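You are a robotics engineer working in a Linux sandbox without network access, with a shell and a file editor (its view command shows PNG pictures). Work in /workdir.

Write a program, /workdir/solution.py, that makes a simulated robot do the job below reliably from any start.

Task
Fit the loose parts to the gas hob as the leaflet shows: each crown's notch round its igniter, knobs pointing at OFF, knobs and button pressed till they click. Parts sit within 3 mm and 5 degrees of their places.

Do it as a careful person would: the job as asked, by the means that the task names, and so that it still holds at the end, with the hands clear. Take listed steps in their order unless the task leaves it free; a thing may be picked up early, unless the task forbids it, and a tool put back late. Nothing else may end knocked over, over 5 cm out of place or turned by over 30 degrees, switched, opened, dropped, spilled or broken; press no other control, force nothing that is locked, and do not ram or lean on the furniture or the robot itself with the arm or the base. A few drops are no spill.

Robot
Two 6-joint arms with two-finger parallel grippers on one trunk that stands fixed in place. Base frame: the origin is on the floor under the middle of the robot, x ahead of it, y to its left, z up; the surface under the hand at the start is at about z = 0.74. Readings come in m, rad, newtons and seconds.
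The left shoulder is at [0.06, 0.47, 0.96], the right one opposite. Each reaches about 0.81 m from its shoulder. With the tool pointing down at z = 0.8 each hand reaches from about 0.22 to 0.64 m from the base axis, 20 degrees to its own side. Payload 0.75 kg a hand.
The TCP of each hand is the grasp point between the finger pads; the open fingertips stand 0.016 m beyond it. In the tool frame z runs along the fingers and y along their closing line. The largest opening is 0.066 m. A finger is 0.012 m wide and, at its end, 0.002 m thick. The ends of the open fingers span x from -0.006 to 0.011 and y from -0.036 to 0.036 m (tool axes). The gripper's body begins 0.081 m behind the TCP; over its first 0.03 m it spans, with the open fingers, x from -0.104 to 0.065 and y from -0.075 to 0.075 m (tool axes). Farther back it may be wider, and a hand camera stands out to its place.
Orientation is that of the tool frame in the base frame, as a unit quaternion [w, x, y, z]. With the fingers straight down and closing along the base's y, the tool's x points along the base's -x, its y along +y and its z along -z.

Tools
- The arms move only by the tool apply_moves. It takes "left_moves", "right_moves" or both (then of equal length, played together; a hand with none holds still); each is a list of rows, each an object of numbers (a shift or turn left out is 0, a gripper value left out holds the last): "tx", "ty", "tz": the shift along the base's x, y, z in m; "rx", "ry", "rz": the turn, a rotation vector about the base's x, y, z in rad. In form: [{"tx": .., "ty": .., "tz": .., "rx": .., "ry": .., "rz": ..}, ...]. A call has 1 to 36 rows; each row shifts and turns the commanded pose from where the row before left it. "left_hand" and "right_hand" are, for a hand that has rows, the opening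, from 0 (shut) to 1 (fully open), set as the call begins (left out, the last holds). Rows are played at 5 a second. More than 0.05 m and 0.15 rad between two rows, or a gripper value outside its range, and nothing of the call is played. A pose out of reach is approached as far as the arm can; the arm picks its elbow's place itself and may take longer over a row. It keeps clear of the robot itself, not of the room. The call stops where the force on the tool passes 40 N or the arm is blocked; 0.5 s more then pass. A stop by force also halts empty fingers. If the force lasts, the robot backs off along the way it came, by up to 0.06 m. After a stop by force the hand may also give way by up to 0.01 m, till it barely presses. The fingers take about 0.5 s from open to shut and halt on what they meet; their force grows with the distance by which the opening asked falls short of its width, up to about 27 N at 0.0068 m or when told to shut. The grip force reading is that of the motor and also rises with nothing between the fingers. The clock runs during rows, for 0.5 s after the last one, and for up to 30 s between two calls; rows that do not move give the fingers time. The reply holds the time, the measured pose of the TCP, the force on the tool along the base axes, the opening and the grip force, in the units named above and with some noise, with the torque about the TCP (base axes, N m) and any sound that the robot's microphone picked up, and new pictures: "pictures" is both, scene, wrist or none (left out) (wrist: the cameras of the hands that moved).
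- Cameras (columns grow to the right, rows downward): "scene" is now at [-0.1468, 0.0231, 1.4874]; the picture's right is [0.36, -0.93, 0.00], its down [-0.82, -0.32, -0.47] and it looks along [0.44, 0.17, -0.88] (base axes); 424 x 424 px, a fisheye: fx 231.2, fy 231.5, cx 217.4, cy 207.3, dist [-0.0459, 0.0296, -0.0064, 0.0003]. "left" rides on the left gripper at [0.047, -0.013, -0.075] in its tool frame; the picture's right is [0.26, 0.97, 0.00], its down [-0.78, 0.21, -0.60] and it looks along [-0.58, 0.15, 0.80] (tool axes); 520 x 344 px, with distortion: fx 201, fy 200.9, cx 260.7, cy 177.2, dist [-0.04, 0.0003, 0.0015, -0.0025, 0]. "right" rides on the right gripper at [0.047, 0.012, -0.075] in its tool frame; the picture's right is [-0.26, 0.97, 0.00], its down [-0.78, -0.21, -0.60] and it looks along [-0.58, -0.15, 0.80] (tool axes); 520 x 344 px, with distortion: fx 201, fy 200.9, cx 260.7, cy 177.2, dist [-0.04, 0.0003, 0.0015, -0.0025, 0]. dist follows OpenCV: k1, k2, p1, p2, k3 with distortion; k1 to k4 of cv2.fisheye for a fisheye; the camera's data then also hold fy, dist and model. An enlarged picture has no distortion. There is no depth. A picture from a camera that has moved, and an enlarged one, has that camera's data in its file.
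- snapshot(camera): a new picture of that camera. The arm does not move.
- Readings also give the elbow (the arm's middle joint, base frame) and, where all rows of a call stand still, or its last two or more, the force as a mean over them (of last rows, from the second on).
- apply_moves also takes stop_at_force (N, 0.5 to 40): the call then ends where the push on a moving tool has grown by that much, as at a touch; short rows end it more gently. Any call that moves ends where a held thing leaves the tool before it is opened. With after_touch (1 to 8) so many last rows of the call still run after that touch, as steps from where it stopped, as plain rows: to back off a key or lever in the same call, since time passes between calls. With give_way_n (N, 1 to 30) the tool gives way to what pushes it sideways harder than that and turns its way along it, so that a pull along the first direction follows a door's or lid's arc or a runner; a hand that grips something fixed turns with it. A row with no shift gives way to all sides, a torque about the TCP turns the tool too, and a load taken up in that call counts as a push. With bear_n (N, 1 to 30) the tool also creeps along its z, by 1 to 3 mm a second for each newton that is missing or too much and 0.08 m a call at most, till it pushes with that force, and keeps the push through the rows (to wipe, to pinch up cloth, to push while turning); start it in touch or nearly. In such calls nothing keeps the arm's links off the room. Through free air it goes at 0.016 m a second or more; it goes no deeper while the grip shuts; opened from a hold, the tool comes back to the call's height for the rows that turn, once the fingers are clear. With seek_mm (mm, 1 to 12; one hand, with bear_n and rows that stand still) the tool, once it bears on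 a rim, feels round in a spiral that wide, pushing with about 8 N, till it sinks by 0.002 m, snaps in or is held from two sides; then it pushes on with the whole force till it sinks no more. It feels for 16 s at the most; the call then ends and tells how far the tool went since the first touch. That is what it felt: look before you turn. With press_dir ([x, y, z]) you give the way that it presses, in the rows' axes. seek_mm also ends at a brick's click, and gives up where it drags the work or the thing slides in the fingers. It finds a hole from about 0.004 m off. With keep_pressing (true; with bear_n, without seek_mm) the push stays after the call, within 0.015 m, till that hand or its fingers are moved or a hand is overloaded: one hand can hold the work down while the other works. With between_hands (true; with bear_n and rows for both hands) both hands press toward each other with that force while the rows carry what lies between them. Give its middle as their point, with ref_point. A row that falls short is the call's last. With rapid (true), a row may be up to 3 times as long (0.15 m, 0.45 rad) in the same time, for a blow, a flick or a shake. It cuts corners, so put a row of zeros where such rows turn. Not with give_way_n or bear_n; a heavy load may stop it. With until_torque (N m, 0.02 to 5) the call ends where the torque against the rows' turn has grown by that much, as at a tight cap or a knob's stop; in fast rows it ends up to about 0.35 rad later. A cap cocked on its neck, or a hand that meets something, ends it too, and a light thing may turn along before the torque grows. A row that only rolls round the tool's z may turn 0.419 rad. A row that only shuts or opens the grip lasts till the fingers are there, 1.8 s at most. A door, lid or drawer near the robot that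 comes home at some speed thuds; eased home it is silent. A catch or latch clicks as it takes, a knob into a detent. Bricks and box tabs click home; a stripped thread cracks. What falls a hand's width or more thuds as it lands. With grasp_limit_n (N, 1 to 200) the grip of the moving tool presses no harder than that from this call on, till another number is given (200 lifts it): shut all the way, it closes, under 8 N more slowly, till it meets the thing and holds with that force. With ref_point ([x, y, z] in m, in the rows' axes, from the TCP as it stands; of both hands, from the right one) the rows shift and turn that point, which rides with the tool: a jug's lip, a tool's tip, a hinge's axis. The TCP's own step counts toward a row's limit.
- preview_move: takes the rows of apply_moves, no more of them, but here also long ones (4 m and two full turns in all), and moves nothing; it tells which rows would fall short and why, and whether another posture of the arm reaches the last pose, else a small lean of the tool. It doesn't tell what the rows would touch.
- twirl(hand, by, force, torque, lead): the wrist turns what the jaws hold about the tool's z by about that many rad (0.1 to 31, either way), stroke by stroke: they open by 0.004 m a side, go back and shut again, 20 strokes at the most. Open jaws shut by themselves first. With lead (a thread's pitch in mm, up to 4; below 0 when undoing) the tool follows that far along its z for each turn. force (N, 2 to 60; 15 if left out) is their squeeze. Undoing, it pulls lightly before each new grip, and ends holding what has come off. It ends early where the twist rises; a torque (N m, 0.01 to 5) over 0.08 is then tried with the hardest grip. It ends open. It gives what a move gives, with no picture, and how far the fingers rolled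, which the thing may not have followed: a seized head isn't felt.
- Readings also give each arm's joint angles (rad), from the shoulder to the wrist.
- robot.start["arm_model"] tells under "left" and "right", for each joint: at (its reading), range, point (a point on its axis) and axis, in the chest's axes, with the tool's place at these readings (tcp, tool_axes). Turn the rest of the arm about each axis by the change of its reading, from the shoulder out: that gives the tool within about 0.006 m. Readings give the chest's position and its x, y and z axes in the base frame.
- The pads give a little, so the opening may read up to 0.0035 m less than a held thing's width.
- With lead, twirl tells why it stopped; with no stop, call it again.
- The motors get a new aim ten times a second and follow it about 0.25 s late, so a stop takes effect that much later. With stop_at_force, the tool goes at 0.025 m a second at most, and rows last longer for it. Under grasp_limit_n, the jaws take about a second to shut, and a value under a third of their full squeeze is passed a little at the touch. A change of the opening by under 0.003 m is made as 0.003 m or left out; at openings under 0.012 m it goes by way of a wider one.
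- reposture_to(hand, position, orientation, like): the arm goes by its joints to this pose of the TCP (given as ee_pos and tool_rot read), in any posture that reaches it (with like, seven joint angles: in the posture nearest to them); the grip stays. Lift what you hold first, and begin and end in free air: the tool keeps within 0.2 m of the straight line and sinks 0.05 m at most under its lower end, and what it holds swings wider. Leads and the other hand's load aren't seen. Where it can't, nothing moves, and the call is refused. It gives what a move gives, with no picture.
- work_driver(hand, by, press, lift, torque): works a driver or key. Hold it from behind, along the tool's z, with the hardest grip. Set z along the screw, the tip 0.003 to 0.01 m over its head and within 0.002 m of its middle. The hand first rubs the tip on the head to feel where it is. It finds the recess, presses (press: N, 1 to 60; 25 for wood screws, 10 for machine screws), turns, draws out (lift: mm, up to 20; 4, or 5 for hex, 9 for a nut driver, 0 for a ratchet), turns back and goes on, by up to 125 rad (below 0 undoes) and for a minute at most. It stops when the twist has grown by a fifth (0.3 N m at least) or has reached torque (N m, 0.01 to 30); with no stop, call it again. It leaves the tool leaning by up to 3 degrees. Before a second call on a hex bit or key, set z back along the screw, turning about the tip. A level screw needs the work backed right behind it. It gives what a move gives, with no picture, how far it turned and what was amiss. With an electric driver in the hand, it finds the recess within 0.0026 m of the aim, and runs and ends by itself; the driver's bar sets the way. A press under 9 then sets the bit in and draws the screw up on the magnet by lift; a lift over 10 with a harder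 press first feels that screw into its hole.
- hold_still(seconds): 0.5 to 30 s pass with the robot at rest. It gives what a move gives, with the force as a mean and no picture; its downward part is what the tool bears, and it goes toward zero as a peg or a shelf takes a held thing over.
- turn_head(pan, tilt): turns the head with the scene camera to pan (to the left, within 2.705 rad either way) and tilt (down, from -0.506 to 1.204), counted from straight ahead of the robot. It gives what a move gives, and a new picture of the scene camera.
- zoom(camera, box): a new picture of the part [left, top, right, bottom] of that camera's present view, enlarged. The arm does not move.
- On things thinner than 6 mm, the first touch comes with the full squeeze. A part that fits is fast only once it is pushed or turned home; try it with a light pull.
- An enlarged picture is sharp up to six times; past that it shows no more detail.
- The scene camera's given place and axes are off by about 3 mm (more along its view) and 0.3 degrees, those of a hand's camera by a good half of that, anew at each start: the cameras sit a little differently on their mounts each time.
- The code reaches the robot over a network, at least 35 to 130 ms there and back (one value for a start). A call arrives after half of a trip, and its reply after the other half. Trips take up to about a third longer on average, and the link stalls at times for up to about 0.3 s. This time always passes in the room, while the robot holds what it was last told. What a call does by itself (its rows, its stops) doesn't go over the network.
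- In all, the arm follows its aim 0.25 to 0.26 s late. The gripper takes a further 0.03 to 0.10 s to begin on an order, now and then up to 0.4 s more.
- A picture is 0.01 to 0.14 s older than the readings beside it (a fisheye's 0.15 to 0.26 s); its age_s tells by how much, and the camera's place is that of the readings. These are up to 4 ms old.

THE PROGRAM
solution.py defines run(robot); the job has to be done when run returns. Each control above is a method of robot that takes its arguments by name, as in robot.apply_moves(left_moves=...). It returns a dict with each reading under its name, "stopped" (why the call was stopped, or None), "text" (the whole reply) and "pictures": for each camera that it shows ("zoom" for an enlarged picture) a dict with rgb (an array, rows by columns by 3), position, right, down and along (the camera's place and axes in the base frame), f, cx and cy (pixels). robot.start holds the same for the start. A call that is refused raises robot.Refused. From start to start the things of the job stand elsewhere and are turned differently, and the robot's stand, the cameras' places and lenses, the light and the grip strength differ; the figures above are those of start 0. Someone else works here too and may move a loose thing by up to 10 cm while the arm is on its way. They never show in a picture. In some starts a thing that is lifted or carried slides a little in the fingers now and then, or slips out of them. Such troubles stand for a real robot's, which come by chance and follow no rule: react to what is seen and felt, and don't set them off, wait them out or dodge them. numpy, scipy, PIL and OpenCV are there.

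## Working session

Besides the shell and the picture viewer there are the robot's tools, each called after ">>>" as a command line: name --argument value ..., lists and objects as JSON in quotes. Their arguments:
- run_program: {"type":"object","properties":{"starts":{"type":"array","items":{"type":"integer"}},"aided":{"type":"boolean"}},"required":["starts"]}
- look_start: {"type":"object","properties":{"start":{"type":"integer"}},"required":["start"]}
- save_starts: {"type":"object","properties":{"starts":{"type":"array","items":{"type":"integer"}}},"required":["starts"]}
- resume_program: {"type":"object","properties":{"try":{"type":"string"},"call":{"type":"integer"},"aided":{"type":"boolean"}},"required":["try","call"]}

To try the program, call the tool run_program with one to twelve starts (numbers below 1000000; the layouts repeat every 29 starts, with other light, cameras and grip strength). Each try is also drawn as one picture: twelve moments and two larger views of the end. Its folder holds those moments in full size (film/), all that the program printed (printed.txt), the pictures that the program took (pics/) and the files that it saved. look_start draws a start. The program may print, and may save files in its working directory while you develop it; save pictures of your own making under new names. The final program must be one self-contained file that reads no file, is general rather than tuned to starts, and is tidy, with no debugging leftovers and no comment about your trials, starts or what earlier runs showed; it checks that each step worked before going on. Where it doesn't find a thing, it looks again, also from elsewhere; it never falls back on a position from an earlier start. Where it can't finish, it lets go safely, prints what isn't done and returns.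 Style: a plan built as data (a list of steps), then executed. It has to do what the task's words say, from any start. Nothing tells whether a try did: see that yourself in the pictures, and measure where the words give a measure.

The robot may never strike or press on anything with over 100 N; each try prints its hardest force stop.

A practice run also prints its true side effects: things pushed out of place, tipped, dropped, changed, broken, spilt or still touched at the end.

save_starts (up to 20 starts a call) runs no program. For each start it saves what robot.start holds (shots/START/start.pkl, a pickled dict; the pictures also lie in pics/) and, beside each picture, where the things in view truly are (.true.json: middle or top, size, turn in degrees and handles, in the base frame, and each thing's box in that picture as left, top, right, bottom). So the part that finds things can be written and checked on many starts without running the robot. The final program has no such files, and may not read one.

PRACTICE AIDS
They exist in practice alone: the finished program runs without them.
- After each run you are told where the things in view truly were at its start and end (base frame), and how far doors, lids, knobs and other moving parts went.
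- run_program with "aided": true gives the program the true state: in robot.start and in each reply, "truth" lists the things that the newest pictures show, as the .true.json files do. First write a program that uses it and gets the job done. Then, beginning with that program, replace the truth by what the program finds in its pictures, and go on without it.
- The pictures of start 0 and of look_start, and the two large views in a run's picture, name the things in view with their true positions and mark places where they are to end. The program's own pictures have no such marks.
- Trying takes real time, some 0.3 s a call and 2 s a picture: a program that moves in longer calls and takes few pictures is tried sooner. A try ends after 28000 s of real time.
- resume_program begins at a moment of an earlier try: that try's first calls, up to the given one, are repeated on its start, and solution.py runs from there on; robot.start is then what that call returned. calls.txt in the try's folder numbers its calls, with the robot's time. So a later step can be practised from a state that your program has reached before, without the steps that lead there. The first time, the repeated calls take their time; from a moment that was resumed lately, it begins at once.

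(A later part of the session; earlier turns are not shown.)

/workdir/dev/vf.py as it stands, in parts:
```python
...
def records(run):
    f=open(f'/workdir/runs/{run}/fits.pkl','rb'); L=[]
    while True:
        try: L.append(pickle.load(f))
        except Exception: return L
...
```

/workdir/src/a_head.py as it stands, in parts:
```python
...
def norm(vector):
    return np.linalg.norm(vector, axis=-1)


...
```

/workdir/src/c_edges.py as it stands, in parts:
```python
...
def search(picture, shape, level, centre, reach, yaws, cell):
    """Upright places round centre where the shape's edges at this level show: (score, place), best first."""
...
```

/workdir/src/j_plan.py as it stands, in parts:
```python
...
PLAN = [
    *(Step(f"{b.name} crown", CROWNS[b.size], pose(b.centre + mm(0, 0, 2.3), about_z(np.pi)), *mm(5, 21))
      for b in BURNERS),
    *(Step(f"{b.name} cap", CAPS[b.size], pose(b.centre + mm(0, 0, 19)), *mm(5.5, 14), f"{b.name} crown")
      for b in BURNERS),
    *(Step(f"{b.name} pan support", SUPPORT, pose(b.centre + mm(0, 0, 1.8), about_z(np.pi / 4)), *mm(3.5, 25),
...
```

```bash
cd /workdir && cat src/b_picture.py src/c_edges.py src/e_arm.py; cat dev/vf.py dev/sum.py dev/lg.sh; ls runs/017*; ls runs
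```

```text
# --------------------------------------------------------------- pictures

class Picture:
    """A picture with its lens and the place of its camera as reported."""

    def __init__(self, data):
        self.rgb = np.asarray(data["rgb"])
        self.size = np.array(self.rgb.shape[1::-1])
        self.focal = np.array([data["f"], data.get("fy", data["f"])])
        self.centre = np.array([data["cx"], data["cy"]])
        self.lens = data.get("model")
        self.dist = np.asarray(data.get("dist", ()), float)
        u, _, v = np.linalg.svd(np.c_[data["right"], data["down"], data["along"]])
        self.camera = pose(data["position"], u @ v)
        self.hidden = np.zeros(self.rgb.shape[:2], bool)
        self._blurred = {}

    def pixels(self, points):
        """Where points, given in the camera's frame, show."""
        flat = points[..., :2] / np.maximum(points[..., 2:], 1e-3)
        r2 = np.sum(flat ** 2, axis=-1, keepdims=True)
        if self.lens == "fisheye":
            radius = np.sqrt(r2) + 1e-12
            angle = np.arctan(radius)
            flat = flat * angle / radius * np.polyval([*self.dist[::-1], 1], angle ** 2)
        elif self.lens:
            k1, k2, p1, p2, k3 = self.dist
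            r2 = np.minimum(r2, 4.0)
            flat = (flat * np.polyval([k3, k2, k1, 1], r2) + r2 * [p2, p1]
                    + 2 * flat * (flat @ [p2, p1])[..., None])
        return self.centre + self.focal * flat

    def shows(self, pixels, margin=2):
        inside = np.all((pixels >= margin) & (pixels <= self.size - 1 - margin), axis=-1)
        column, row = np.moveaxis(np.clip(np.rint(pixels), 0, self.size - 1).astype(int), -1, 0)
        return inside & ~self.hidden[row, column]

    def locate(self, points):
        """Where points of the room show."""
        return self.pixels(carry(inverse(self.camera), points))

    def expect(self, place, doubt):
        """A place of the room and the doubt about it, in the camera's frame."""
        axes = both_axes(self.camera[:3, :3].T)
        return inverse(self.camera) @ place, axes @ doubt @ axes.T

    def frame(self, points, margin):
        """The box of the picture that holds these points of the room, or None."""
        pixels = self.locate(points)
        low = np.maximum(pixels.min(axis=0) - margin, 0)
        high = np.minimum(pixels.max(axis=0) + margin, self.size)
        return [int(v) for v in (*low, *high)] if np.all(high - low > 20) else None

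    def cover(self, blocks, place):
        """Marks as hidden the convex blocks that stand at this place in the camera's frame."""
        mask = np.zeros(self.hidden.shape, np.uint8)
        for block in blocks:
            pixels = np.clip(self.pixels(carry(place, block)), -5000, 5000)
            cv2.fillConvexPoly(mask, cv2.convexHull(np.int32(np.rint(pixels))), 1)
        width = 2 * int(1.5 + self.focal[0] / 200) + 1
        self.hidden = self.hidden | (cv2.dilate(mask, np.ones((width, width), np.uint8)) > 0)

    def blurred(self, sigma):
        """Log brightness and two colour differences, smoothed."""
        if sigma not in self._blurred:
            light = np.log(cv2.GaussianBlur(self.rgb.astype(np.float32), (0, 0), sigma) + 25)
            mix = np.float32([[0.3, 0.5, 0.2], [0.7, 0, -0.7], [0.4, -0.8, 0.4]])
            self._blurred[sigma] = light @ mix.T
        return self._blurred[sigma]

    def sample(self, pixels, sigma=0.8):
        """blurred() at a two-dimensional array of pixels."""
        where = np.float32(pixels)
        return cv2.remap(self.blurred(sigma), where[..., 0], where[..., 1],
                         cv2.INTER_LINEAR, borderMode=cv2.BORDER_REPLICATE)


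# ------------------------------------------------------------ edge models

DARK, LIGHT, ANY = 1, -1, 0
NEAR, FAR = (1, 0), (-1, 0)       # the half of a circle that shows


def drum(radius, bottom, top):
    """The corners of a block that holds an upright cylinder."""
    angles = np.arange(16) * np.pi / 8
    return np.array([[radius * np.cos(a), radius * np.sin(a), z] for z in (bottom, top) for a in angles]) * MM


def box(x, y, z, count=2):
    return np.array(list(itertools.product(*(np.linspace(*span, count) for span in (x, y, z))))) * MM


class Shape:
    """Edges that can be seen, and the solids that can hide them.

    Each edge point has a tangent and an outward direction; its shade tells
    whether the inner side is the darker one, the lighter one, or either.
    """

    def __init__(self):
        self.rows = np.zeros((0, 14))
        self.solids = []

    def _add(self, points, tangents, outward, shade, weight, facing):
        count = len(points)
        columns = [points, tangents, outward, facing, [shade], [weight]]
        block = np.hstack([np.broadcast_to(c, (count, np.shape(c)[-1])) for c in columns])
        self.rows = np.vstack([self.rows, block])

    def circle(self, centre, radius, shade=ANY, weight=1.0, facing=(0, 0), arc=(0, 2 * np.pi), step=3 * MM):
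        """A level circle; it shows only where the direction facing (outward, upward) is turned to the camera."""
        count = max(16, int((arc[1] - arc[0]) * radius / step))
        angles = arc[0] + (np.arange(count) + 0.5) * (arc[1] - arc[0]) / count
        outward = np.c_[np.cos(angles), np.sin(angles), 0 * angles]
        facing = facing[0] * outward + facing[1] * UP
        self._add(centre + radius * outward, np.cross(UP, outward), outward, shade, weight, facing)

    def line(self, start, end, outward, shade=ANY, weight=1.0, facing=(0, 0, 0), step=3 * MM):
        start, end = np.asarray(start, float), np.asarray(end, float)
        count = max(3, int(norm(end - start) / step))
        along = (np.arange(count)[:, None] + 0.5) / count
        self._add(start + along * (end - start), unit(end - start), outward, shade, weight, facing)

    def ring(self, centre, height, outer, inner=0.0, outer_top=None):
        """A solid of revolution that stands on centre."""
        self.solids.append(np.r_[centre, height, outer, outer if outer_top is None else outer_top, inner])

    def include(self, other, place, edges=True):
        """Adds another shape that stands upright at this place."""
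        if edges:
            rows = other.rows.copy()
            rows[:, :3] = carry(place, rows[:, :3])
            for k in (3, 6, 9):
                rows[:, k:k + 3] = rows[:, k:k + 3] @ place[:3, :3].T
            self.rows = np.vstack([self.rows, rows])
        self.solids += [np.r_[carry(place, s[:3]), s[3:]] for s in other.solids]

    def hides(self, points, eye, margin=-0.3 * MM):
        """Which points lie behind a solid, seen from the eye."""
        hidden = np.zeros(len(points), bool)
        rays = eye - points
        rise = np.where(np.abs(rays[:, 2]) < 1e-6, 1e-6, rays[:, 2])
        for x, y, z, height, outer, outer_top, inner in self.solids:
            level = np.linspace(-margin, height + margin, 7)[:, None]
            share = (z + level - points[:, 2]) / rise
            radius = norm(points[:, :2] + share[..., None] * rays[:, :2] - [x, y])
            limit = outer + (outer_top - outer) * level / height + margin
            inside = (radius < limit) & (radius > (inner - margin if inner else -1))
            hidden |= np.any(inside & (share > 0) & (share < 1), axis=0)
        return hidden

    def seen_from(self, eye):
        rows = self.rows
        rows = rows[np.sum(rows[:, 9:12] * (eye - rows[:, :3]), axis=1) >= 0]
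        return rows[~self.hides(rows[:, :3], eye)]


@dataclass
class Fit:
    """A shape's pose in a camera's frame, and how well the picture bears it out."""
    place: np.ndarray
    covariance: np.ndarray
    matched: float
    count: float


def project_edges(picture, rows, place):
    """Pixels and outward picture normals of the edge points."""
    points = carry(place, rows[:, :3])
    pixels = picture.pixels(points)
    tangents = picture.pixels(points + 1e-4 * rows[:, 3:6] @ place[:3, :3].T) - pixels
    outward = picture.pixels(points + 1e-4 * rows[:, 6:9] @ place[:3, :3].T) - pixels
    normals = unit(np.c_[tangents[:, 1], -tangents[:, 0]])
    normals *= np.where(np.sum(normals * outward, axis=1) < 0, -1, 1)[:, None]
    return points, pixels, normals


def visible_edges(picture, shape, place):
    rows = shape.seen_from(inverse(place)[:3, 3])
    points = carry(place, rows[:, :3])
    return rows[(points[:, 2] > 0.02) & picture.shows(picture.pixels(points))]


def contrast(change, shade):
    """How much a change of colour across an edge looks like that edge."""
    whole = norm(change)
    return np.where(shade == ANY, whole, np.where(change[..., 0] * shade > 0, whole, 0))


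def find_edges(picture, pixels, normals, shade, reach):
    """The offset along each normal of the best edge within reach, and its strength."""
    sigma = 0.8 if reach < 5 else 1.3
    step = 0.5 if reach < 5 else 1.0
    offsets = np.arange(-np.ceil(reach / step) - 2, np.ceil(reach / step) + 3) * step
    tangents = np.c_[-normals[:, 1], normals[:, 0]]
    across = pixels[:, None] + offsets[:, None] * normals[:, None]
    profile = sum(picture.sample(across + k * tangents[:, None], sigma) for k in (-1.5, 0, 1.5)) / 3
    strength = contrast((profile[:, 2:] - profile[:, :-2]) * sigma / step, shade[:, None])
    left, middle, right = strength[:, :-2], strength[:, 1:-1], strength[:, 2:]
    offsets = offsets[2:-2]
    peaks = (middle >= left) & (middle > right) & picture.shows(across[:, 2:-2], 1)
    merit = np.where(peaks, np.sqrt(middle) * np.exp(-0.5 * (offsets / reach) ** 2), 0)
    best = np.arange(len(pixels)), np.argmax(merit, axis=1)
    bend = np.minimum(left[best] - 2 * middle[best] + right[best], -1e-9)
    fine = np.clip(0.5 * (left[best] - right[best]) / bend, -0.5, 0.5)
    return offsets[best[1]] + fine * step, np.where(merit[best] > 0, middle[best], 0)


def edge_equations(picture, shape, place, reach):
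    """Per edge point: how a twist of the place moves it, its miss, and its weight."""
    rows = visible_edges(picture, shape, place)
    if len(rows) == 0:
        return np.zeros((0, 6)), np.zeros(0), np.zeros(0), np.zeros(0)
    points, pixels, normals = project_edges(picture, rows, place)
    miss, strength = find_edges(picture, pixels, normals, rows[:, 12], reach)
    slope = np.stack([np.sum((picture.pixels(points + 1e-5 * axis) - pixels) * normals, axis=1) / 1e-5
                      for axis in np.eye(3)], axis=1)
    jacobian = np.c_[slope, np.cross(points - place[:3, 3], slope)]
    return jacobian, miss, np.clip((strength - 0.015) / 0.05, 0, 1) * rows[:, 13], rows[:, 13]


def refine(pictures, shape, place, expected, covariance, reaches):
    """Pulls the shape onto the edges of pictures that one camera took from one place."""
    stiffness = np.linalg.inv(covariance)
    for reach in reaches:
        parts = [edge_equations(picture, shape, place, reach) for picture in pictures]
        jacobian, miss, weight, worth = (np.concatenate(p) for p in zip(*parts))
        offset, twist = gap(expected, place), np.zeros(6)
        for scale in (reach / 2, reach / 3, reach / 4):
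            trust = weight / (1 + ((miss - jacobian @ twist) / scale) ** 2) ** 2 / (3 * scale) ** 2
            information = stiffness + jacobian.T @ (trust[:, None] * jacobian)
            twist = np.linalg.solve(information, jacobian.T @ (trust * miss) - stiffness @ offset)
        place = nudged(place, twist)
    count = np.sum(weight * np.exp(-0.5 * ((miss - jacobian @ twist) / 0.8) ** 2))
    return Fit(place, np.linalg.inv(information), count / max(worth.sum(), 1e-9), count)


def promising_places(picture, shape, expected, covariance, keep, tries=1500):
    """The best of many places drawn round the expected one, judged on blurred edges."""
    rows = visible_edges(picture, shape, expected)
    if len(rows) < 8:
        return []
    rows = rows[np.linspace(0, len(rows) - 1, min(len(rows), 200)).astype(int)]
    points, _, normals = project_edges(picture, rows, expected)
    arms = points - expected[:3, 3]
    draws = np.random.default_rng(0).standard_normal((tries, 6)) * 1.2
    twists = draws @ np.linalg.cholesky(covariance).T
    turns = Rotation.from_rotvec(twists[:, 3:]).as_matrix()
    pixels = picture.pixels(arms @ turns.transpose(0, 2, 1) + expected[:3, 3] + twists[:, None, :3])
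    width = float(np.clip(np.rint(np.median(np.std(pixels, axis=0)) / 6), 1, 4))
    change = (picture.sample(pixels + width * normals, width)
              - picture.sample(pixels - width * normals, width))
    merit = np.tanh(contrast(change, rows[:, 12]) / 0.2) * picture.shows(pixels) @ rows[:, 13]
    chosen = []
    for k in np.argsort(-merit)[:100]:
        if all(np.mean(norm(pixels[k] - pixels[j])) > 3 * width for j in chosen):
            chosen.append(k)
    return [nudged(expected, twists[k]) for k in chosen[:keep]]


def merit_of(fit, expected, covariance):
    offset = gap(expected, fit.place)
    return fit.count - 0.5 * offset @ np.linalg.solve(covariance, offset)


def fit_shape(pictures, shape, expected, covariance, keep=4, start=None):
    """The best fit near the expected place; the search is made in the first picture."""
    def best(starts, reaches):
        fits = [refine(pictures[:1], shape, s, expected, covariance, reaches) for s in starts]
        return max(fits, key=lambda fit: merit_of(fit, expected, covariance)).place

    starts = [expected if start is None else start]
    starts += promising_places(pictures[0], shape, expected, covariance, keep) if keep else []
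    place = best(starts, (10, 7, 5, 3, 2))
    # A chamfer has two edges side by side, so the right ones may lie a little nearer or farther.
    place = best([shifted(place, place[:3, 3] * share) for share in (0, -0.04, -0.02, 0.02, 0.04)], (3, 2, 2))
    return refine(pictures, shape, place, expected, covariance, (4, 3, 2, 2, 1.5, 1.5))


def search(picture, shape, level, centre, reach, yaws, cell):
    """Upright places round centre where the shape's edges at this level show: (score, place), best first."""
    rows = shape.rows[np.abs(shape.rows[:, 2] - level) < 5 * MM]
    extent = int(norm(rows[:, :2]).max() / cell) + 2
    steps = np.arange(-int(reach / cell) - extent, int(reach / cell) + extent + 1) * cell
    plane = centre + np.stack(np.broadcast_arrays(steps[:, None], steps, level), axis=-1)
    pixels = picture.locate(plane)
    footprint = np.median(norm(np.diff(pixels, axis=0)))
    view = picture.sample(pixels, max(0.8, round(0.5 * footprint)))
    along_x, along_y = np.gradient(cv2.GaussianBlur(view, (0, 0), 0.7), axis=(0, 1))
    slope = (along_x + 1j * along_y) ** 2
    direction = slope.sum(axis=2) / (np.abs(slope).sum(axis=2) + 0.025 ** 2)
    direction *= picture.shows(pixels) & ((plane - picture.camera[:3, 3]) @ picture.camera[:3, 2] > 0.02)
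    scores = []
    for yaw in yaws:
        spots = (rows[:, 0] + 1j * rows[:, 1]) * np.exp(1j * yaw) / cell + extent * (1 + 1j)
        normals = (rows[:, 4] - 1j * rows[:, 3]) * np.exp(1j * yaw)
        kernel = np.zeros((2 * extent + 1,) * 2, complex)
        np.add.at(kernel, (np.rint(spots.real).astype(int), np.rint(spots.imag).astype(int)),
                  rows[:, 13] * normals ** 2 / rows[:, 13].sum())
        score = sum(cv2.filter2D(np.float32(part(direction)), -1, np.float32(part(kernel)))
                    for part in (np.real, np.imag))
        scores.append(score[extent:-extent, extent:-extent])
    best, which = np.max(scores, axis=0), np.argmax(scores, axis=0)
    peaks = np.argwhere((best == ndimage.maximum_filter(best, 9)) & (best > 0.1))
    found = [(best[i, j], pose(centre + [steps[i + extent], steps[j + extent], 0], about_z(yaws[which[i, j]])))
             for i, j in peaks]
    return sorted(found, key=lambda item: -item[0])


# ------------------------------------------------------------- kinematics

TURNING = [0, 1, 3, 4, 5, 6]


class Kinematics:
    """A six-joint arm with a spherical wrist, from the robot's own description."""

    def __init__(self, model, chest):
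        self.limits = np.array(model["range"])[TURNING]
        self.axes = unit(np.array(model["axis"], float)[TURNING])
        self.points = np.array(model["point"])[TURNING] + chest
        self.tool = pose(np.array(model["tcp"]) + chest,
                         Rotation.from_matrix(np.array(model["tool_axes"]).T).as_matrix())
        self.tool, self.axes, self.points = self._chain(-np.array(model["at"])[TURNING])
        self.signs = np.sign(self.axes.sum(axis=1))
        self.shoulder = self.points[1]
        self.upper = (self.points[2] - self.shoulder)[[0, 2]]
        self.forearm = self.points[4, 2] - self.points[2, 2]
        self.hand = self.tool[2, 3] - self.points[4, 2]

    def _chain(self, joints):
        frame, axes, points = np.eye(4), [], []
        for axis, point, rotation in zip(self.axes, self.points, turn(self.axes * joints[:, None])):
            axes.append(frame[:3, :3] @ axis)
            points.append(carry(frame, point))
            frame = frame @ pose(point - rotation @ point, rotation)
        return frame @ self.tool, np.array(axes), np.array(points)

    def forward(self, joints):
        """The tool's pose and its Jacobian."""
        tool, axes, points = self._chain(joints)
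        return tool, np.c_[np.cross(axes, tool[:3, 3] - points), axes].T

    def solve(self, tools):
        """Elbow-up joints for tool poses, and how much reach is left (below 0: too far)."""
        rotations = tools[..., :3, :3] @ self.tool[:3, :3].T
        wrist = tools[..., :3, 3] - self.hand * rotations[..., 2] - self.shoulder
        waist = np.arctan2(wrist[..., 1], wrist[..., 0])
        upper, span = norm(self.upper), norm(wrist)
        cosine = (span ** 2 - upper ** 2 - self.forearm ** 2) / (2 * upper * self.forearm)
        bend = np.arccos(np.clip(cosine, -1, 1))
        slope = (np.arctan2(norm(wrist[..., :2]), wrist[..., 2])
                 - np.arctan2(self.forearm * np.sin(bend), upper + self.forearm * np.cos(bend)))
        offset = np.arctan2(*self.upper)
        forearm = Rotation.from_euler("ZY", np.stack([waist, slope + bend], axis=-1)).as_matrix()
        m = np.swapaxes(forearm, -1, -2) @ rotations
        joints = np.stack([waist, slope - offset, bend + offset,
                           np.arctan2(m[..., 1, 2], m[..., 0, 2]),
                           np.arccos(np.clip(m[..., 2, 2], -1, 1)),
                           np.arctan2(m[..., 2, 1], -m[..., 2, 0])], axis=-1)
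        return joints * self.signs, upper + self.forearm - span


"""vf.py run call[:k] ... -> view/a.png with the fits drawn (green fit, red expected)"""
exec(open('/workdir/dev/lib.py').read())
def records(run):
    f=open(f'/workdir/runs/{run}/fits.pkl','rb'); L=[]
    while True:
        try: L.append(pickle.load(f))
        except Exception: return L
import functools
@functools.cache
def files_of(run):
    calls=[l.split() for l in open(f'/workdir/runs/{run}/calls.txt')]
    N=[int(c[0]) for c in calls if c[3] in('zoom','snapshot','turn_head')]
    F=sorted((f for f in glob.glob(f'/workdir/runs/{run}/pics/*.png') if not os.path.basename(f).startswith('000')),key=lambda f:int(os.path.basename(f).split('_')[0]))
    return dict(zip(N,F))
def picture_of(run,d):
    p=Picture.__new__(Picture); p.__dict__.update(d); p._blurred={}
    p.rgb=cv2.imread(files_of(run)[d["number"]])[:,:,::-1].copy()
    p.hidden=np.unpackbits(d['hidden'])[:p.rgb.shape[0]*p.rgb.shape[1]].reshape(p.rgb.shape[:2])>0
    return p
def shape_of(r):
    if r['shape']=='hob': return HOB_SHAPE
    if r['shape']=='other':
        s=Shape(); s.rows=r['rows']; s.solids=r['solids']; return s
    return [k for k in KINDS if k.name==r['shape']][0].shape
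if __name__=='__main__':
    args=sys.argv[1:]; scale=1; cols=3; L=[]; run=None; raw=False
    for a in args:
        if a[0]=='x': scale=float(a[1:]); continue
        if a[0]=='c': cols=int(a[1:]); continue
        if a=='raw': raw=not raw; continue
        if 'start' in a: run=a; R=records(run); continue
        n,_,k=a.partition(':'); M=[r for r in R if r['pics'][0]['number']==int(n)]
        if not M:
            L.append(cv2.resize(cv2.imread(files_of(run)[int(n)]),None,fx=scale,fy=scale)); continue
        items=[M[int(k)]] if k else M
        p=picture_of(run,items[0]['pics'][0])
        L.append(draw(p,[] if raw else [(shape_of(r),r['place'],(0,255,0)) for r in items],scale,'%s %s m%.2f %s'%(n,items[-1]['shape'],items[-1]['matched'],items[-1]['note'])))
    grid(L,min(cols,len(L)))
"""sum.py RUNPREFIX [pattern] -> notable lines of each log"""
import sys,glob,re,signal; signal.signal(signal.SIGPIPE,signal.SIG_DFL)
pat=sys.argv[2] if len(sys.argv)>2 else 'TROUBLE|STOPPED|ACT (twist|press|put)|REMEDY|END.*False|CRASH|FINISHED|INSERTED.*False|SEEK|thud|pop'
for f in sorted(glob.glob(f'/workdir/runs/{sys.argv[1]}{"" if "start" in sys.argv[1] else "*"}/log.txt')):
    print('==',f.split('/')[-2]); step=''
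    for l in open(f):
        if ' STEP ' in l: step=l.split('STEP')[1].strip()
        if re.search(pat,l): print(f'{step[:14]:14s}',re.sub(' +',' ',l.strip())[:int(sys.argv[3]) if len(sys.argv)>3 else 130])
#!/bin/sh
# lg.sh RUN from to [grep -v pattern]
awk -v a=$2 -v b=$3 '$1>=a && $1<=b' /workdir/runs/$1/log.txt | grep -Ev "${4:-^$}" | sed -E 's/ +/ /g' | cut -c1-${5:-175}
runs/017_start1:
calls.txt
film
film.png
fits.pkl
log.txt
pics
printed.txt
solution.py

runs/017_start10:
calls.txt
film
film.png
fits.pkl
log.txt
pics
printed.txt
solution.py

runs/017_start3:
calls.txt
film
film.png
fits.pkl
log.txt
pics
printed.txt
solution.py

runs/017_start4:
calls.txt
film
film.png
fits.pkl
log.txt
pics
printed.txt
solution.py

runs/017_start5:
calls.txt
film
film.png
fits.pkl
log.txt
pics
printed.txt
solution.py

runs/017_start6:
calls.txt
film
film.png
fits.pkl
log.txt
pics
printed.txt
solution.py

runs/017_start7:
calls.txt
film
film.png
fits.pkl
log.txt
pics
printed.txt
solution.py

runs/017_start8:
calls.txt
film
film.png
fits.pkl
log.txt
pics
printed.txt
solution.py
002_start1
004_start0
005_start0
006_start0
007_start0
007_start13
007_start2
007_start6
007_start7
008_start0
009_start0
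009_start4
009_start9
010_start0
010_start7
011_start0
012_start17
012_start2
012_start6
013_start6
014_start0
015_start13
015_start2
015_start9
016_start11
016_start13
016_start2
016_start4
016_start6
016_start7
017_start1
017_start10
017_start3
017_start4
017_start5
017_start6
017_start7
017_start8
```

```bash
cd /workdir && for s in 1 5 3 6 7 8; do python3 dev/sum.py 017_start$s 'CHECK.*crown|INSERTED.*crown|SEEK|INSERTED.*cap' 170 | head -24; done
```

```text
== 017_start1
front crown    97 INSERTED front crown True [0.5 -0.0 -0.7 -0.4 -0.3 -0.1]
front crown    103 CHECK front crown ok [0.1 -0.3 0.8 0.0 0.2] [-87.0 60.0 798.0] yaw -180 tilt 0 ERR [-1.1 0.3 -0.4] 0.2
rear left crow 145 INSERTED rear left crown True [-1.9 -0.1 -0.7 -0.3 0.1 -0.3]
rear left crow 151 CHECK rear left crown ok [1.6 -0.2 0.3 0.2 -0.2] [87.0 145.0 798.0] yaw -180 tilt 0 ERR [-0.6 0.2 -0.9] -0.2
rear right cro 209 SEEK [-0.3 0.3 -6.1 0.3 -0.3 -0.2] [ 6. -4. 6.]
rear right cro 211 INSERTED rear right crown True [0.6 -0.4 -1.2 -0.1 -0.1 -0.5]
rear right cro 217 CHECK rear right crown ok [0.2 0.2 -0.1 0.0 -0.7] [89.0 -135.0 798.0] yaw 179 tilt 0 ERR [-1.2 -0.2 -1.3] 0.3
front cap      285 INSERTED front cap True [0.7 0.1 -0.3 0.3 0.4 0.3]
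rear left cap  352 INSERTED rear left cap True [1.5 0.5 0.4 -0.9 -3.0 0.6]
rear right cap 420 INSERTED rear right cap True [0.6 -0.3 1.6 -0.5 0.3 0.3]
rear left pan  504 SEEK [-3.5 0.2 -4.6 0.1 -0.2 0.1] [ 4. -0. 5.]
spark button   1271 SEEK [-0.1 -2.1 -11.5 1.2 -0.7 -0.3] [-2. -3. 6.]
== 017_start5
front crown    74 INSERTED front crown True [0.8 0.5 -1.0 -0.2 -0.0 0.0]
front crown    80 CHECK front crown ok [-0.6 -0.2 1.3 0.5 0.2] [-87.0 60.0 798.0] yaw -180 tilt 0 ERR [-0.5 0.2 0.1] 0.2
rear left crow 116 SEEK [-2.6 -2.2 -5.5 -0.4 -0.2 0.1] [-1. 0. 8.]
rear left crow 118 INSERTED rear left crown True [1.1 -2.2 0.8 0.2 -1.4 0.6]
rear left crow 124 CHECK rear left crown ok [1.5 0.1 0.7 0.1 0.4] [87.0 145.0 798.0] yaw -180 tilt 0 ERR [-0.5 -0.1 -0.5] 0.4
rear right cro 160 INSERTED rear right crown True [0.6 0.1 0.5 0.0 0.1 -0.3]
rear right cro 166 CHECK rear right crown ok [-0.2 0.4 0.5 0.1 -0.4] [89.0 -135.0 798.0] yaw -180 tilt 0 ERR [-0.8 -0.4 -0.7] -0.4
front cap      229 INSERTED front cap True [2.0 0.0 1.0 -0.2 -2.3 -1.0]
rear left cap  288 SEEK [1.4 0.1 -9.8 -0.0 0.1 -0.0] [-6. -1. 5.]
rear left cap  290 INSERTED rear left cap True [2.2 0.5 -1.9 0.0 -0.1 -0.3]
rear right cap 361 INSERTED rear right cap True [0.6 -0.2 -0.4 0.2 0.2 -0.1]
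rear left pan  441 SEEK [-3.9 -2.8 -5.0 0.5 -0.6 0.3] [-1. -1. 4.]
== 017_start3
front crown    102 INSERTED front crown True [-0.7 -0.3 0.0 0.1 -0.1 -0.2]
front crown    108 CHECK front crown ok [0.3 0.5 1.5 0.2 -0.2] [-88.0 59.0 798.0] yaw -180 tilt 0 ERR [-0.3 0.5 0.3] -0.2
rear left crow 136 INSERTED rear left crown True [-0.2 0.3 0.9 -0.3 0.2 0.3]
rear left crow 142 CHECK rear left crown ok [0.9 -0.5 0.7 0.1 0.3] [88.0 145.0 798.0] yaw -180 tilt 0 ERR [-0.9 0.5 -0.5] 0.3
rear right cro 181 INSERTED rear right crown True [0.0 0.3 -0.4 -0.4 0.4 -0.3]
rear right cro 187 CHECK rear right crown ok [1.5 -1.5 0.1 0.1 -0.2] [89.0 -134.0 798.0] yaw -180 tilt 0 ERR [-2.4 0.5 -1.1] -0.2
front cap      219 INSERTED front cap True [-0.1 -0.7 -1.5 0.3 -0.3 0.2]
rear left cap  256 INSERTED rear left cap True [-0.4 -0.5 2.9 -0.4 0.3 0.2]
rear right cap 319 INSERTED rear right cap True [-0.9 0.5 0.3 0.2 -0.6 -0.5]
middle knob    573 SEEK [1.1 1.4 -14.9 -0.1 -1.1 0.8] [ 1. -2. 6.]
== 017_start6
front crown    62 INSERTED front crown True [0.3 -0.1 -0.3 -0.0 -0.1 -0.1]
front crown    68 CHECK front crown ok [-0.8 -0.3 1.4 1.2 0.1] [-87.0 60.0 798.0] yaw -180 tilt 0 ERR [-0.4 0.3 0.2] 0.1
rear left crow 98 INSERTED rear left crown True [0.4 -0.5 -1.3 0.0 -0.4 -0.0]
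rear left crow 104 CHECK rear left crown ok [-0.7 0.3 0.9 0.4 0.0] [89.0 145.0 798.0] yaw -180 tilt 0 ERR [-0.4 -0.3 -0.3] 0.0
rear right cro 171 INSERTED rear right crown True [0.3 -0.6 0.7 -0.7 -0.2 0.1]
rear right cro 177 CHECK rear right crown ok [-0.2 0.3 0.7 0.0 0.1] [89.0 -135.0 798.0] yaw -180 tilt 0 ERR [-0.9 -0.3 -0.5] 0.1
front cap      229 INSERTED front cap True [1.8 -0.5 -1.9 -0.3 -0.1 -0.1]
rear left cap  295 INSERTED rear left cap True [0.2 -1.2 -1.2 0.1 -0.4 -0.1]
rear right cap 363 INSERTED rear right cap True [-0.6 -0.7 -0.1 0.3 -0.3 -0.3]
== 017_start7
front crown    85 INSERTED front crown True [-0.7 0.3 -0.3 -0.4 -0.1 0.0]
front crown    91 CHECK front crown ok [-0.3 -0.3 1.3 0.2 -0.1] [-88.0 60.0 798.0] yaw -180 tilt 0 ERR [0.2 0.3 0.1] -0.1
rear left crow 127 INSERTED rear left crown True [-0.8 0.5 0.6 -0.0 0.2 1.5]
rear left crow 133 CHECK rear left crown ok [1.7 -0.1 0.2 0.1 1.2] [87.0 145.0 798.0] yaw -179 tilt 0 ERR [-0.7 0.1 -1.0] 0.2
rear right cro 207 INSERTED rear right crown True [-1.0 1.0 -0.9 0.3 0.2 -0.3]
rear right cro 213 CHECK rear right crown REMEDY [0.3 -0.1 0.2 0.3 -13.4] [88.0 -135.0 798.0] yaw -180 tilt 0 ERR [-0.2 0.1 -1.0] -13.4
rear right cro 217 CHECK rear right crown ok [1.1 -0.4 -0.5 0.1 0.1] [88.0 -135.0 798.0] yaw -180 tilt 0 ERR [-1.2 0.4 -1.7] 0.1
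front cap      281 INSERTED front cap True [2.3 -2.0 1.4 0.3 -0.1 0.1]
rear left cap  341 INSERTED rear left cap True [0.2 -0.2 -1.4 -0.2 -0.4 -0.2]
rear right cap 398 INSERTED rear right cap True [0.8 0.9 -1.0 0.5 -0.2 -0.2]
right knob     565 SEEK [0.9 -1.0 -10.6 0.5 -1.5 -3.8] [ 6. -8. 8.]
left knob      691 SEEK [-1.2 1.2 -11.7 0.6 0.0 0.3] [-2. 0. 7.]
== 017_start8
front crown    73 INSERTED front crown True [-0.7 -0.6 -0.2 0.1 -0.9 -0.1]
front crown    79 CHECK front crown ok [1.7 0.1 0.8 0.1 -0.1] [-89.0 60.0 798.0] yaw -180 tilt 0 ERR [-0.7 -0.1 -0.4] -0.1
rear left crow 158 INSERTED rear left crown True [-1.3 0.8 -1.0 -0.4 -0.2 0.2]
rear left crow 164 CHECK rear left crown ok [1.8 -0.7 -0.0 0.2 -0.2] [87.0 146.0 798.0] yaw -180 tilt 0 ERR [-0.8 -0.3 -1.2] -0.2
rear right cro 231 SEEK [-1.6 0.6 -6.8 -2.3 -3.1 0.5] [16. -7. 5.]
rear right cro 233 INSERTED rear right crown True [-1.4 -0.3 -1.2 -0.1 -0.1 0.6]
rear right cro 239 CHECK rear right crown ok [1.0 -1.0 -0.4 0.1 2.8] [88.0 -135.0 798.0] yaw -177 tilt 0 ERR [-1.0 1.0 -1.6] -0.2
front cap      305 INSERTED front cap True [1.9 -0.5 0.4 -1.1 -0.9 -1.9]
rear left cap  371 INSERTED rear left cap True [-0.5 -0.0 -0.7 0.6 0.1 -0.1]
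rear right cap 438 INSERTED rear right cap True [1.5 -1.9 3.8 -0.9 0.3 -0.2]
rear right pan 598 SEEK [-0.7 0.6 -4.3 -0.0 0.3 0.1] [-6. 3. 2.]
```

```bash
cd /workdir && cat dev/kn.py; cat > dev/hist.py <<'EOF'
"""hist.py RUN name-regex [xyz]: true history of things (changes only), by nearest-seat identity"""
exec(open('/workdir/dev/vf.py').read().split("if __name__")[0])
run,pat=sys.argv[1:3]; R=records(run); hob=None; last={}
for r in R:
    for t in r['truth']:
        if t['name']=='gas hob' and hob is None: hob=np.array(t['centre'])*[1,1,0]
    if hob is None: continue
    for t in r['truth']:
        if not re.search(pat,t['name']): continue
        c=(np.array(t['centre'])-hob)*1e3
        seats=[(s.name,s.seat[:2,3]*1e3) for s in PLAN]
        key=t['name']
        if t['name']!='gas hob':
            n,p=min(seats,key=lambda s:norm(s[1]-c[:2]))
            if norm(p-c[:2])>12 or c[2]>830: continue
            key=(t['name'],tuple(p.round()))
        v=(round(c[0]),round(c[1]),round(c[2]),round(t['yaw']),round(t['tilt']))
        o=last.get(key)
        if o is None or max(abs(a-b) for a,b in zip(o,v))>(1 if len(sys.argv)<4 else 0):
            print(r['call'],key,v); last[key]=v
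EOF
for s in 1 5 3 6; do echo == $s; python3 dev/hist.py 017_start$s crown; done
```

```text
import sys,glob,re
for f in sorted(glob.glob(f'/workdir/runs/{sys.argv[1]}*/log.txt')):
    o=''; on=False; seen=set()
    for l in open(f):
        n=l.split()[0]
        if ' STEP ' in l:
            if o: print(f.split('/')[-2][4:],o)
            s=l.split('STEP')[1].strip(); on='knob' in s and s not in seen; seen.add(s); o=s[:1]+' ' if on else ''; fin=False
        if not on: continue
        if 'LEG' in l and 'final' in l: o=o[:2]+l.split()[2][0].upper()+re.search(r'tilt (\S+)',l)[1]+' '+n+' '; fin=True
        if not fin: continue
        if 'HELD' in l:
            m=re.search(r'slid \[(.*?)\] at \[(.*?)\] yaw (\S+) tilt (\S+)',l); sl=m[1].split(); o+=f'H(y{m[3]} t{m[4]} s{sl[2]}) '
        if 'SEEK' in l: o+='SEEK '
        if 'INSERTED' in l: o+='I'+re.search(r'\[(\S+ \S+ \S+)',l)[1]+'] '
        if 'push' in l: o+='p'+l.split()[2]+':'+l.split('[')[1].split()[2]+' '
        if 'snap' in l: o+='* '
        if 'CHECK' in l: o+='=> '+re.search(r'\[(.*?)\]',l)[1].split()[-1]; on=False
== 1
88 ('small burner crown', (np.float64(-88.0), np.float64(60.0))) (-87, 60, 819, -90, 1)
96 ('small burner crown', (np.float64(-88.0), np.float64(60.0))) (-87, 60, 799, -90, 0)
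135 ('medium burner crown', (np.float64(88.0), np.float64(145.0))) (90, 145, 819, -90, 0)
144 ('medium burner crown', (np.float64(88.0), np.float64(145.0))) (87, 145, 799, -90, 0)
200 ('medium burner crown', (np.float64(88.0), np.float64(-135.0))) (88, -137, 818, -90, 0)
210 ('medium burner crown', (np.float64(88.0), np.float64(-135.0))) (89, -136, 799, -90, 0)
210 ('medium burner crown', (np.float64(88.0), np.float64(145.0))) (87, 145, 798, -87, 0)
269 ('medium burner crown', (np.float64(88.0), np.float64(-135.0))) (87, -135, 798, -96, 0)
351 ('medium burner crown', (np.float64(88.0), np.float64(145.0))) (89, 146, 798, -87, 0)
== 5
60 ('small burner crown', (np.float64(-88.0), np.float64(60.0))) (-89, 61, 818, -87, 1)
63 ('small burner crown', (np.float64(-88.0), np.float64(60.0))) (-87, 61, 820, -90, 0)
73 ('small burner crown', (np.float64(-88.0), np.float64(60.0))) (-87, 60, 798, -90, 0)
105 ('medium burner crown', (np.float64(88.0), np.float64(145.0))) (86, 148, 819, -90, 0)
117 ('medium burner crown', (np.float64(88.0), np.float64(145.0))) (87, 145, 799, -90, 1)
150 ('medium burner crown', (np.float64(88.0), np.float64(-135.0))) (87, -136, 819, -90, 0)
159 ('medium burner crown', (np.float64(88.0), np.float64(-135.0))) (89, -135, 800, -90, 0)
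165 ('medium burner crown', (np.float64(88.0), np.float64(-135.0))) (89, -135, 798, -90, 0)
228 ('medium burner crown', (np.float64(88.0), np.float64(-135.0))) (87, -135, 798, -93, 0)
289 ('medium burner crown', (np.float64(88.0), np.float64(-135.0))) (88, -134, 798, -83, 0)
289 ('medium burner crown', (np.float64(88.0), np.float64(145.0))) (89, 145, 798, -90, 0)
== 3
91 ('small burner crown', (np.float64(-88.0), np.float64(60.0))) (-87, 58, 822, -82, 0)
94 ('small burner crown', (np.float64(-88.0), np.float64(60.0))) (-89, 59, 818, -90, 0)
101 ('small burner crown', (np.float64(-88.0), np.float64(60.0))) (-88, 59, 799, -90, 0)
129 ('medium burner crown', (np.float64(88.0), np.float64(145.0))) (88, 145, 819, -90, 1)
135 ('medium burner crown', (np.float64(88.0), np.float64(145.0))) (88, 146, 800, -90, 0)
141 ('medium burner crown', (np.float64(88.0), np.float64(145.0))) (88, 145, 798, -90, 0)
168 ('medium burner crown', (np.float64(88.0), np.float64(-135.0))) (90, -134, 821, -90, 0)
180 ('medium burner crown', (np.float64(88.0), np.float64(-135.0))) (89, -134, 799, -90, 1)
186 ('small burner crown', (np.float64(-88.0), np.float64(60.0))) (-88, 60, 798, -86, 0)
714 ('medium burner crown', (np.float64(88.0), np.float64(-135.0))) (87, -134, 798, -90, 0)
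== 6
52 ('small burner crown', (np.float64(-88.0), np.float64(60.0))) (-88, 60, 819, -90, 1)
61 ('small burner crown', (np.float64(-88.0), np.float64(60.0))) (-87, 60, 799, -90, 1)
88 ('medium burner crown', (np.float64(88.0), np.float64(145.0))) (88, 144, 819, -90, 0)
97 ('medium burner crown', (np.float64(88.0), np.float64(145.0))) (89, 145, 799, -90, 0)
161 ('medium burner crown', (np.float64(88.0), np.float64(-135.0))) (88, -135, 820, -90, 0)
170 ('medium burner crown', (np.float64(88.0), np.float64(-135.0))) (89, -135, 800, -90, 1)
176 ('medium burner crown', (np.float64(88.0), np.float64(-135.0))) (89, -135, 798, -90, 0)
229 ('medium burner crown', (np.float64(88.0), np.float64(-135.0))) (88, -134, 798, -93, 0)
234 ('medium burner crown', (np.float64(88.0), np.float64(-135.0))) (88, -136, 798, -93, 0)
```

```bash
cd /workdir && cat > dev/hist2.py <<'EOF'
"""hist2.py RUN name-regex x y [from to]: every truth record of the thing near x y (mm, hob frame)"""
exec(open('/workdir/dev/vf.py').read().split("if __name__")[0])
run,pat=sys.argv[1:3]; xy=np.array(sys.argv[3:5],float); lo,hi=map(int,sys.argv[5:7]) if len(sys.argv)>5 else (0,99999); R=records(run); hob=None; last=None; o=''
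for r in R:
    for t in r['truth']:
        if t['name']=='gas hob' and hob is None: hob=np.array(t['centre'])*[1,1,0]
    if hob is None or not lo<=r['call']<=hi: continue
    for t in r['truth']:
        c=(np.array(t['centre'])-hob)*1e3
        if re.search(pat,t['name']) and norm(c[:2]-xy)<12:
            v='(%.0f %.0f %.0f y%s t%s)'%(*c,t['yaw'],t['tilt'])
            if v!=last: o+='\n'+v
            if not o.endswith(' %d'%r['call']): o+=' %d'%r['call']
            last=v
print(o)
EOF
python3 dev/hist2.py 017_start5 'medium burner crown' 88 -135 150 700; python3 dev/hist2.py 017_start1 'medium burner crown' 88 -135 200 700;  python3 dev/hist2.py 017_start1 'medium burner crown' 88 145 140 700; python3 dev/hist2.py 017_start3 'small burner crown' -88 60 90 500; sed -n '165,290p' runs/017_start5/calls.txt | cut -c1-100 | awk 'NR%8==1'
```

```text
(87 -136 819 y-90.0 t0) 150 151
(89 -135 800 y-90.0 t0) 159 160
(89 -135 798 y-90.0 t0) 165 166 169 171 185 195 200 209 210 213 214 217 218
(87 -135 798 y-93.0 t0) 228 229 234 235 238 242 252 262 264 274 275 279 280
(88 -134 798 y-83.0 t0) 289 290 295 296 299 303 317 330 334 343 344 348 349
(88 -135 798 y-83.0 t0) 360 361 366 367 369 371 374 383 384 387 388 396 397 402 403 405 407 413 424 425 430 431 442 443 448 449 451 454 456 458 460 462 466 481 482 488 489 497 498 503 504 507 509 511 522 533 537 544 545 548 549 560 561 571 572 574 575 577 578 581 582 587 588 596 597 599 600 602 603 605 606 618 619 622 624 626 635 651 655 668 669 673 674 683 684 694 695 697 698 700

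(88 -137 818 y-90.0 t0) 200
(89 -136 818 y-90.0 t0) 201
(89 -136 799 y-90.0 t0) 210 211
(89 -135 798 y-91.0 t0) 216 217 220 225 241 242 254 256
(87 -135 798 y-96.0 t0) 269 270 274 275 284 285 290 291 294 296 306 318 322 335 336 339 340 351 352 357 358 361 364 375 387 392 404 405 409 410
(88 -135 798 y-96.0 t0) 419 420 425 426 428 430 432 445 446 451 452 460 461 466 467 469 471 473 485 486 491 492 505 506 511 512 514 516 521 534 535 540 541 546 547 552 553 556 558 560 570 571 574 575 577 578 582 583 592 593 602 603 606 607 610 611 613 614 616 617 619 620 623 624 635 636 643 644 646 647 649 650 653 654 661 662 669 670 672 673 675 676 679 680 690 691 698 699

(87 145 799 y-90.0 t0) 144 145
(87 145 798 y-90.0 t0) 150 151 154 156 162 172 182 186 196 197 200 201
(87 145 798 y-87.0 t0) 210 211 216 217 220 225 241 242 254 256 269 270 274 275 284 285 290 291 294 296 306 318 322 335 336 339 340
(89 146 798 y-87.0 t0) 351 352
(89 145 798 y-87.0 t0) 357 358 361 364 375 387 392 404 405 409 410 419 420 425 426 428 430 432 445 446 451 452 460 461 466 467 469 471 473 485 486 491 492 505 506 511 512 514 516 521 534 535 540 541 546 547 552 553 556 558 560 570 571 574 575 577 578 582 583 592 593 602 603 606 607 610 611 613 614 616 617 619 620 623 624 635 636 643 644 646 647 649 650 653 654 661 662 669 670 672 673 675 676 679 680 690 691 698 699

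(-87 58 822 y-82.0 t0) 91 92
(-89 59 818 y-90.0 t0) 94 95
(-88 59 799 y-90.0 t0) 101 102
(-88 59 798 y-90.0 t0) 107 108 110 112 114 125 126 129 130 135 136 141 142 144 147 153 163 164 168 169 180 181
(-88 60 798 y-86.0 t0) 186 187 189 194 204 205 208 209 218
(-88 60 799 y-86.0 t0) 219
(-88 60 798 y-86.0 t0) 224 225 227 230 241 242 246 247 255 256 261 262 265 272 281 292 296 306 307 309 310 318 319 324 325 327 329 331 343 344 349 350 359 360 365 366 368 370 376 385 386 389 390 397 398 403 404 406 410 424 425 428 429 437 438 443 444 447 449 451 463 474 476 490 491 495 496
165 238.5 s zoom
173 252.6 s apply_moves
181 260.6 s apply_moves
189 272.3 s apply_moves
197 290.8 s apply_moves
205 298.1 s apply_moves
213 309.4 s zoom
221 315.2 s apply_moves
229 321.2 s snapshot
237 339.6 s apply_moves
245 346.1 s apply_moves
253 362.2 s apply_moves
261 380.1 s apply_moves
269 386.8 s apply_moves
277 397.9 s apply_moves
285 404.2 s apply_moves
```

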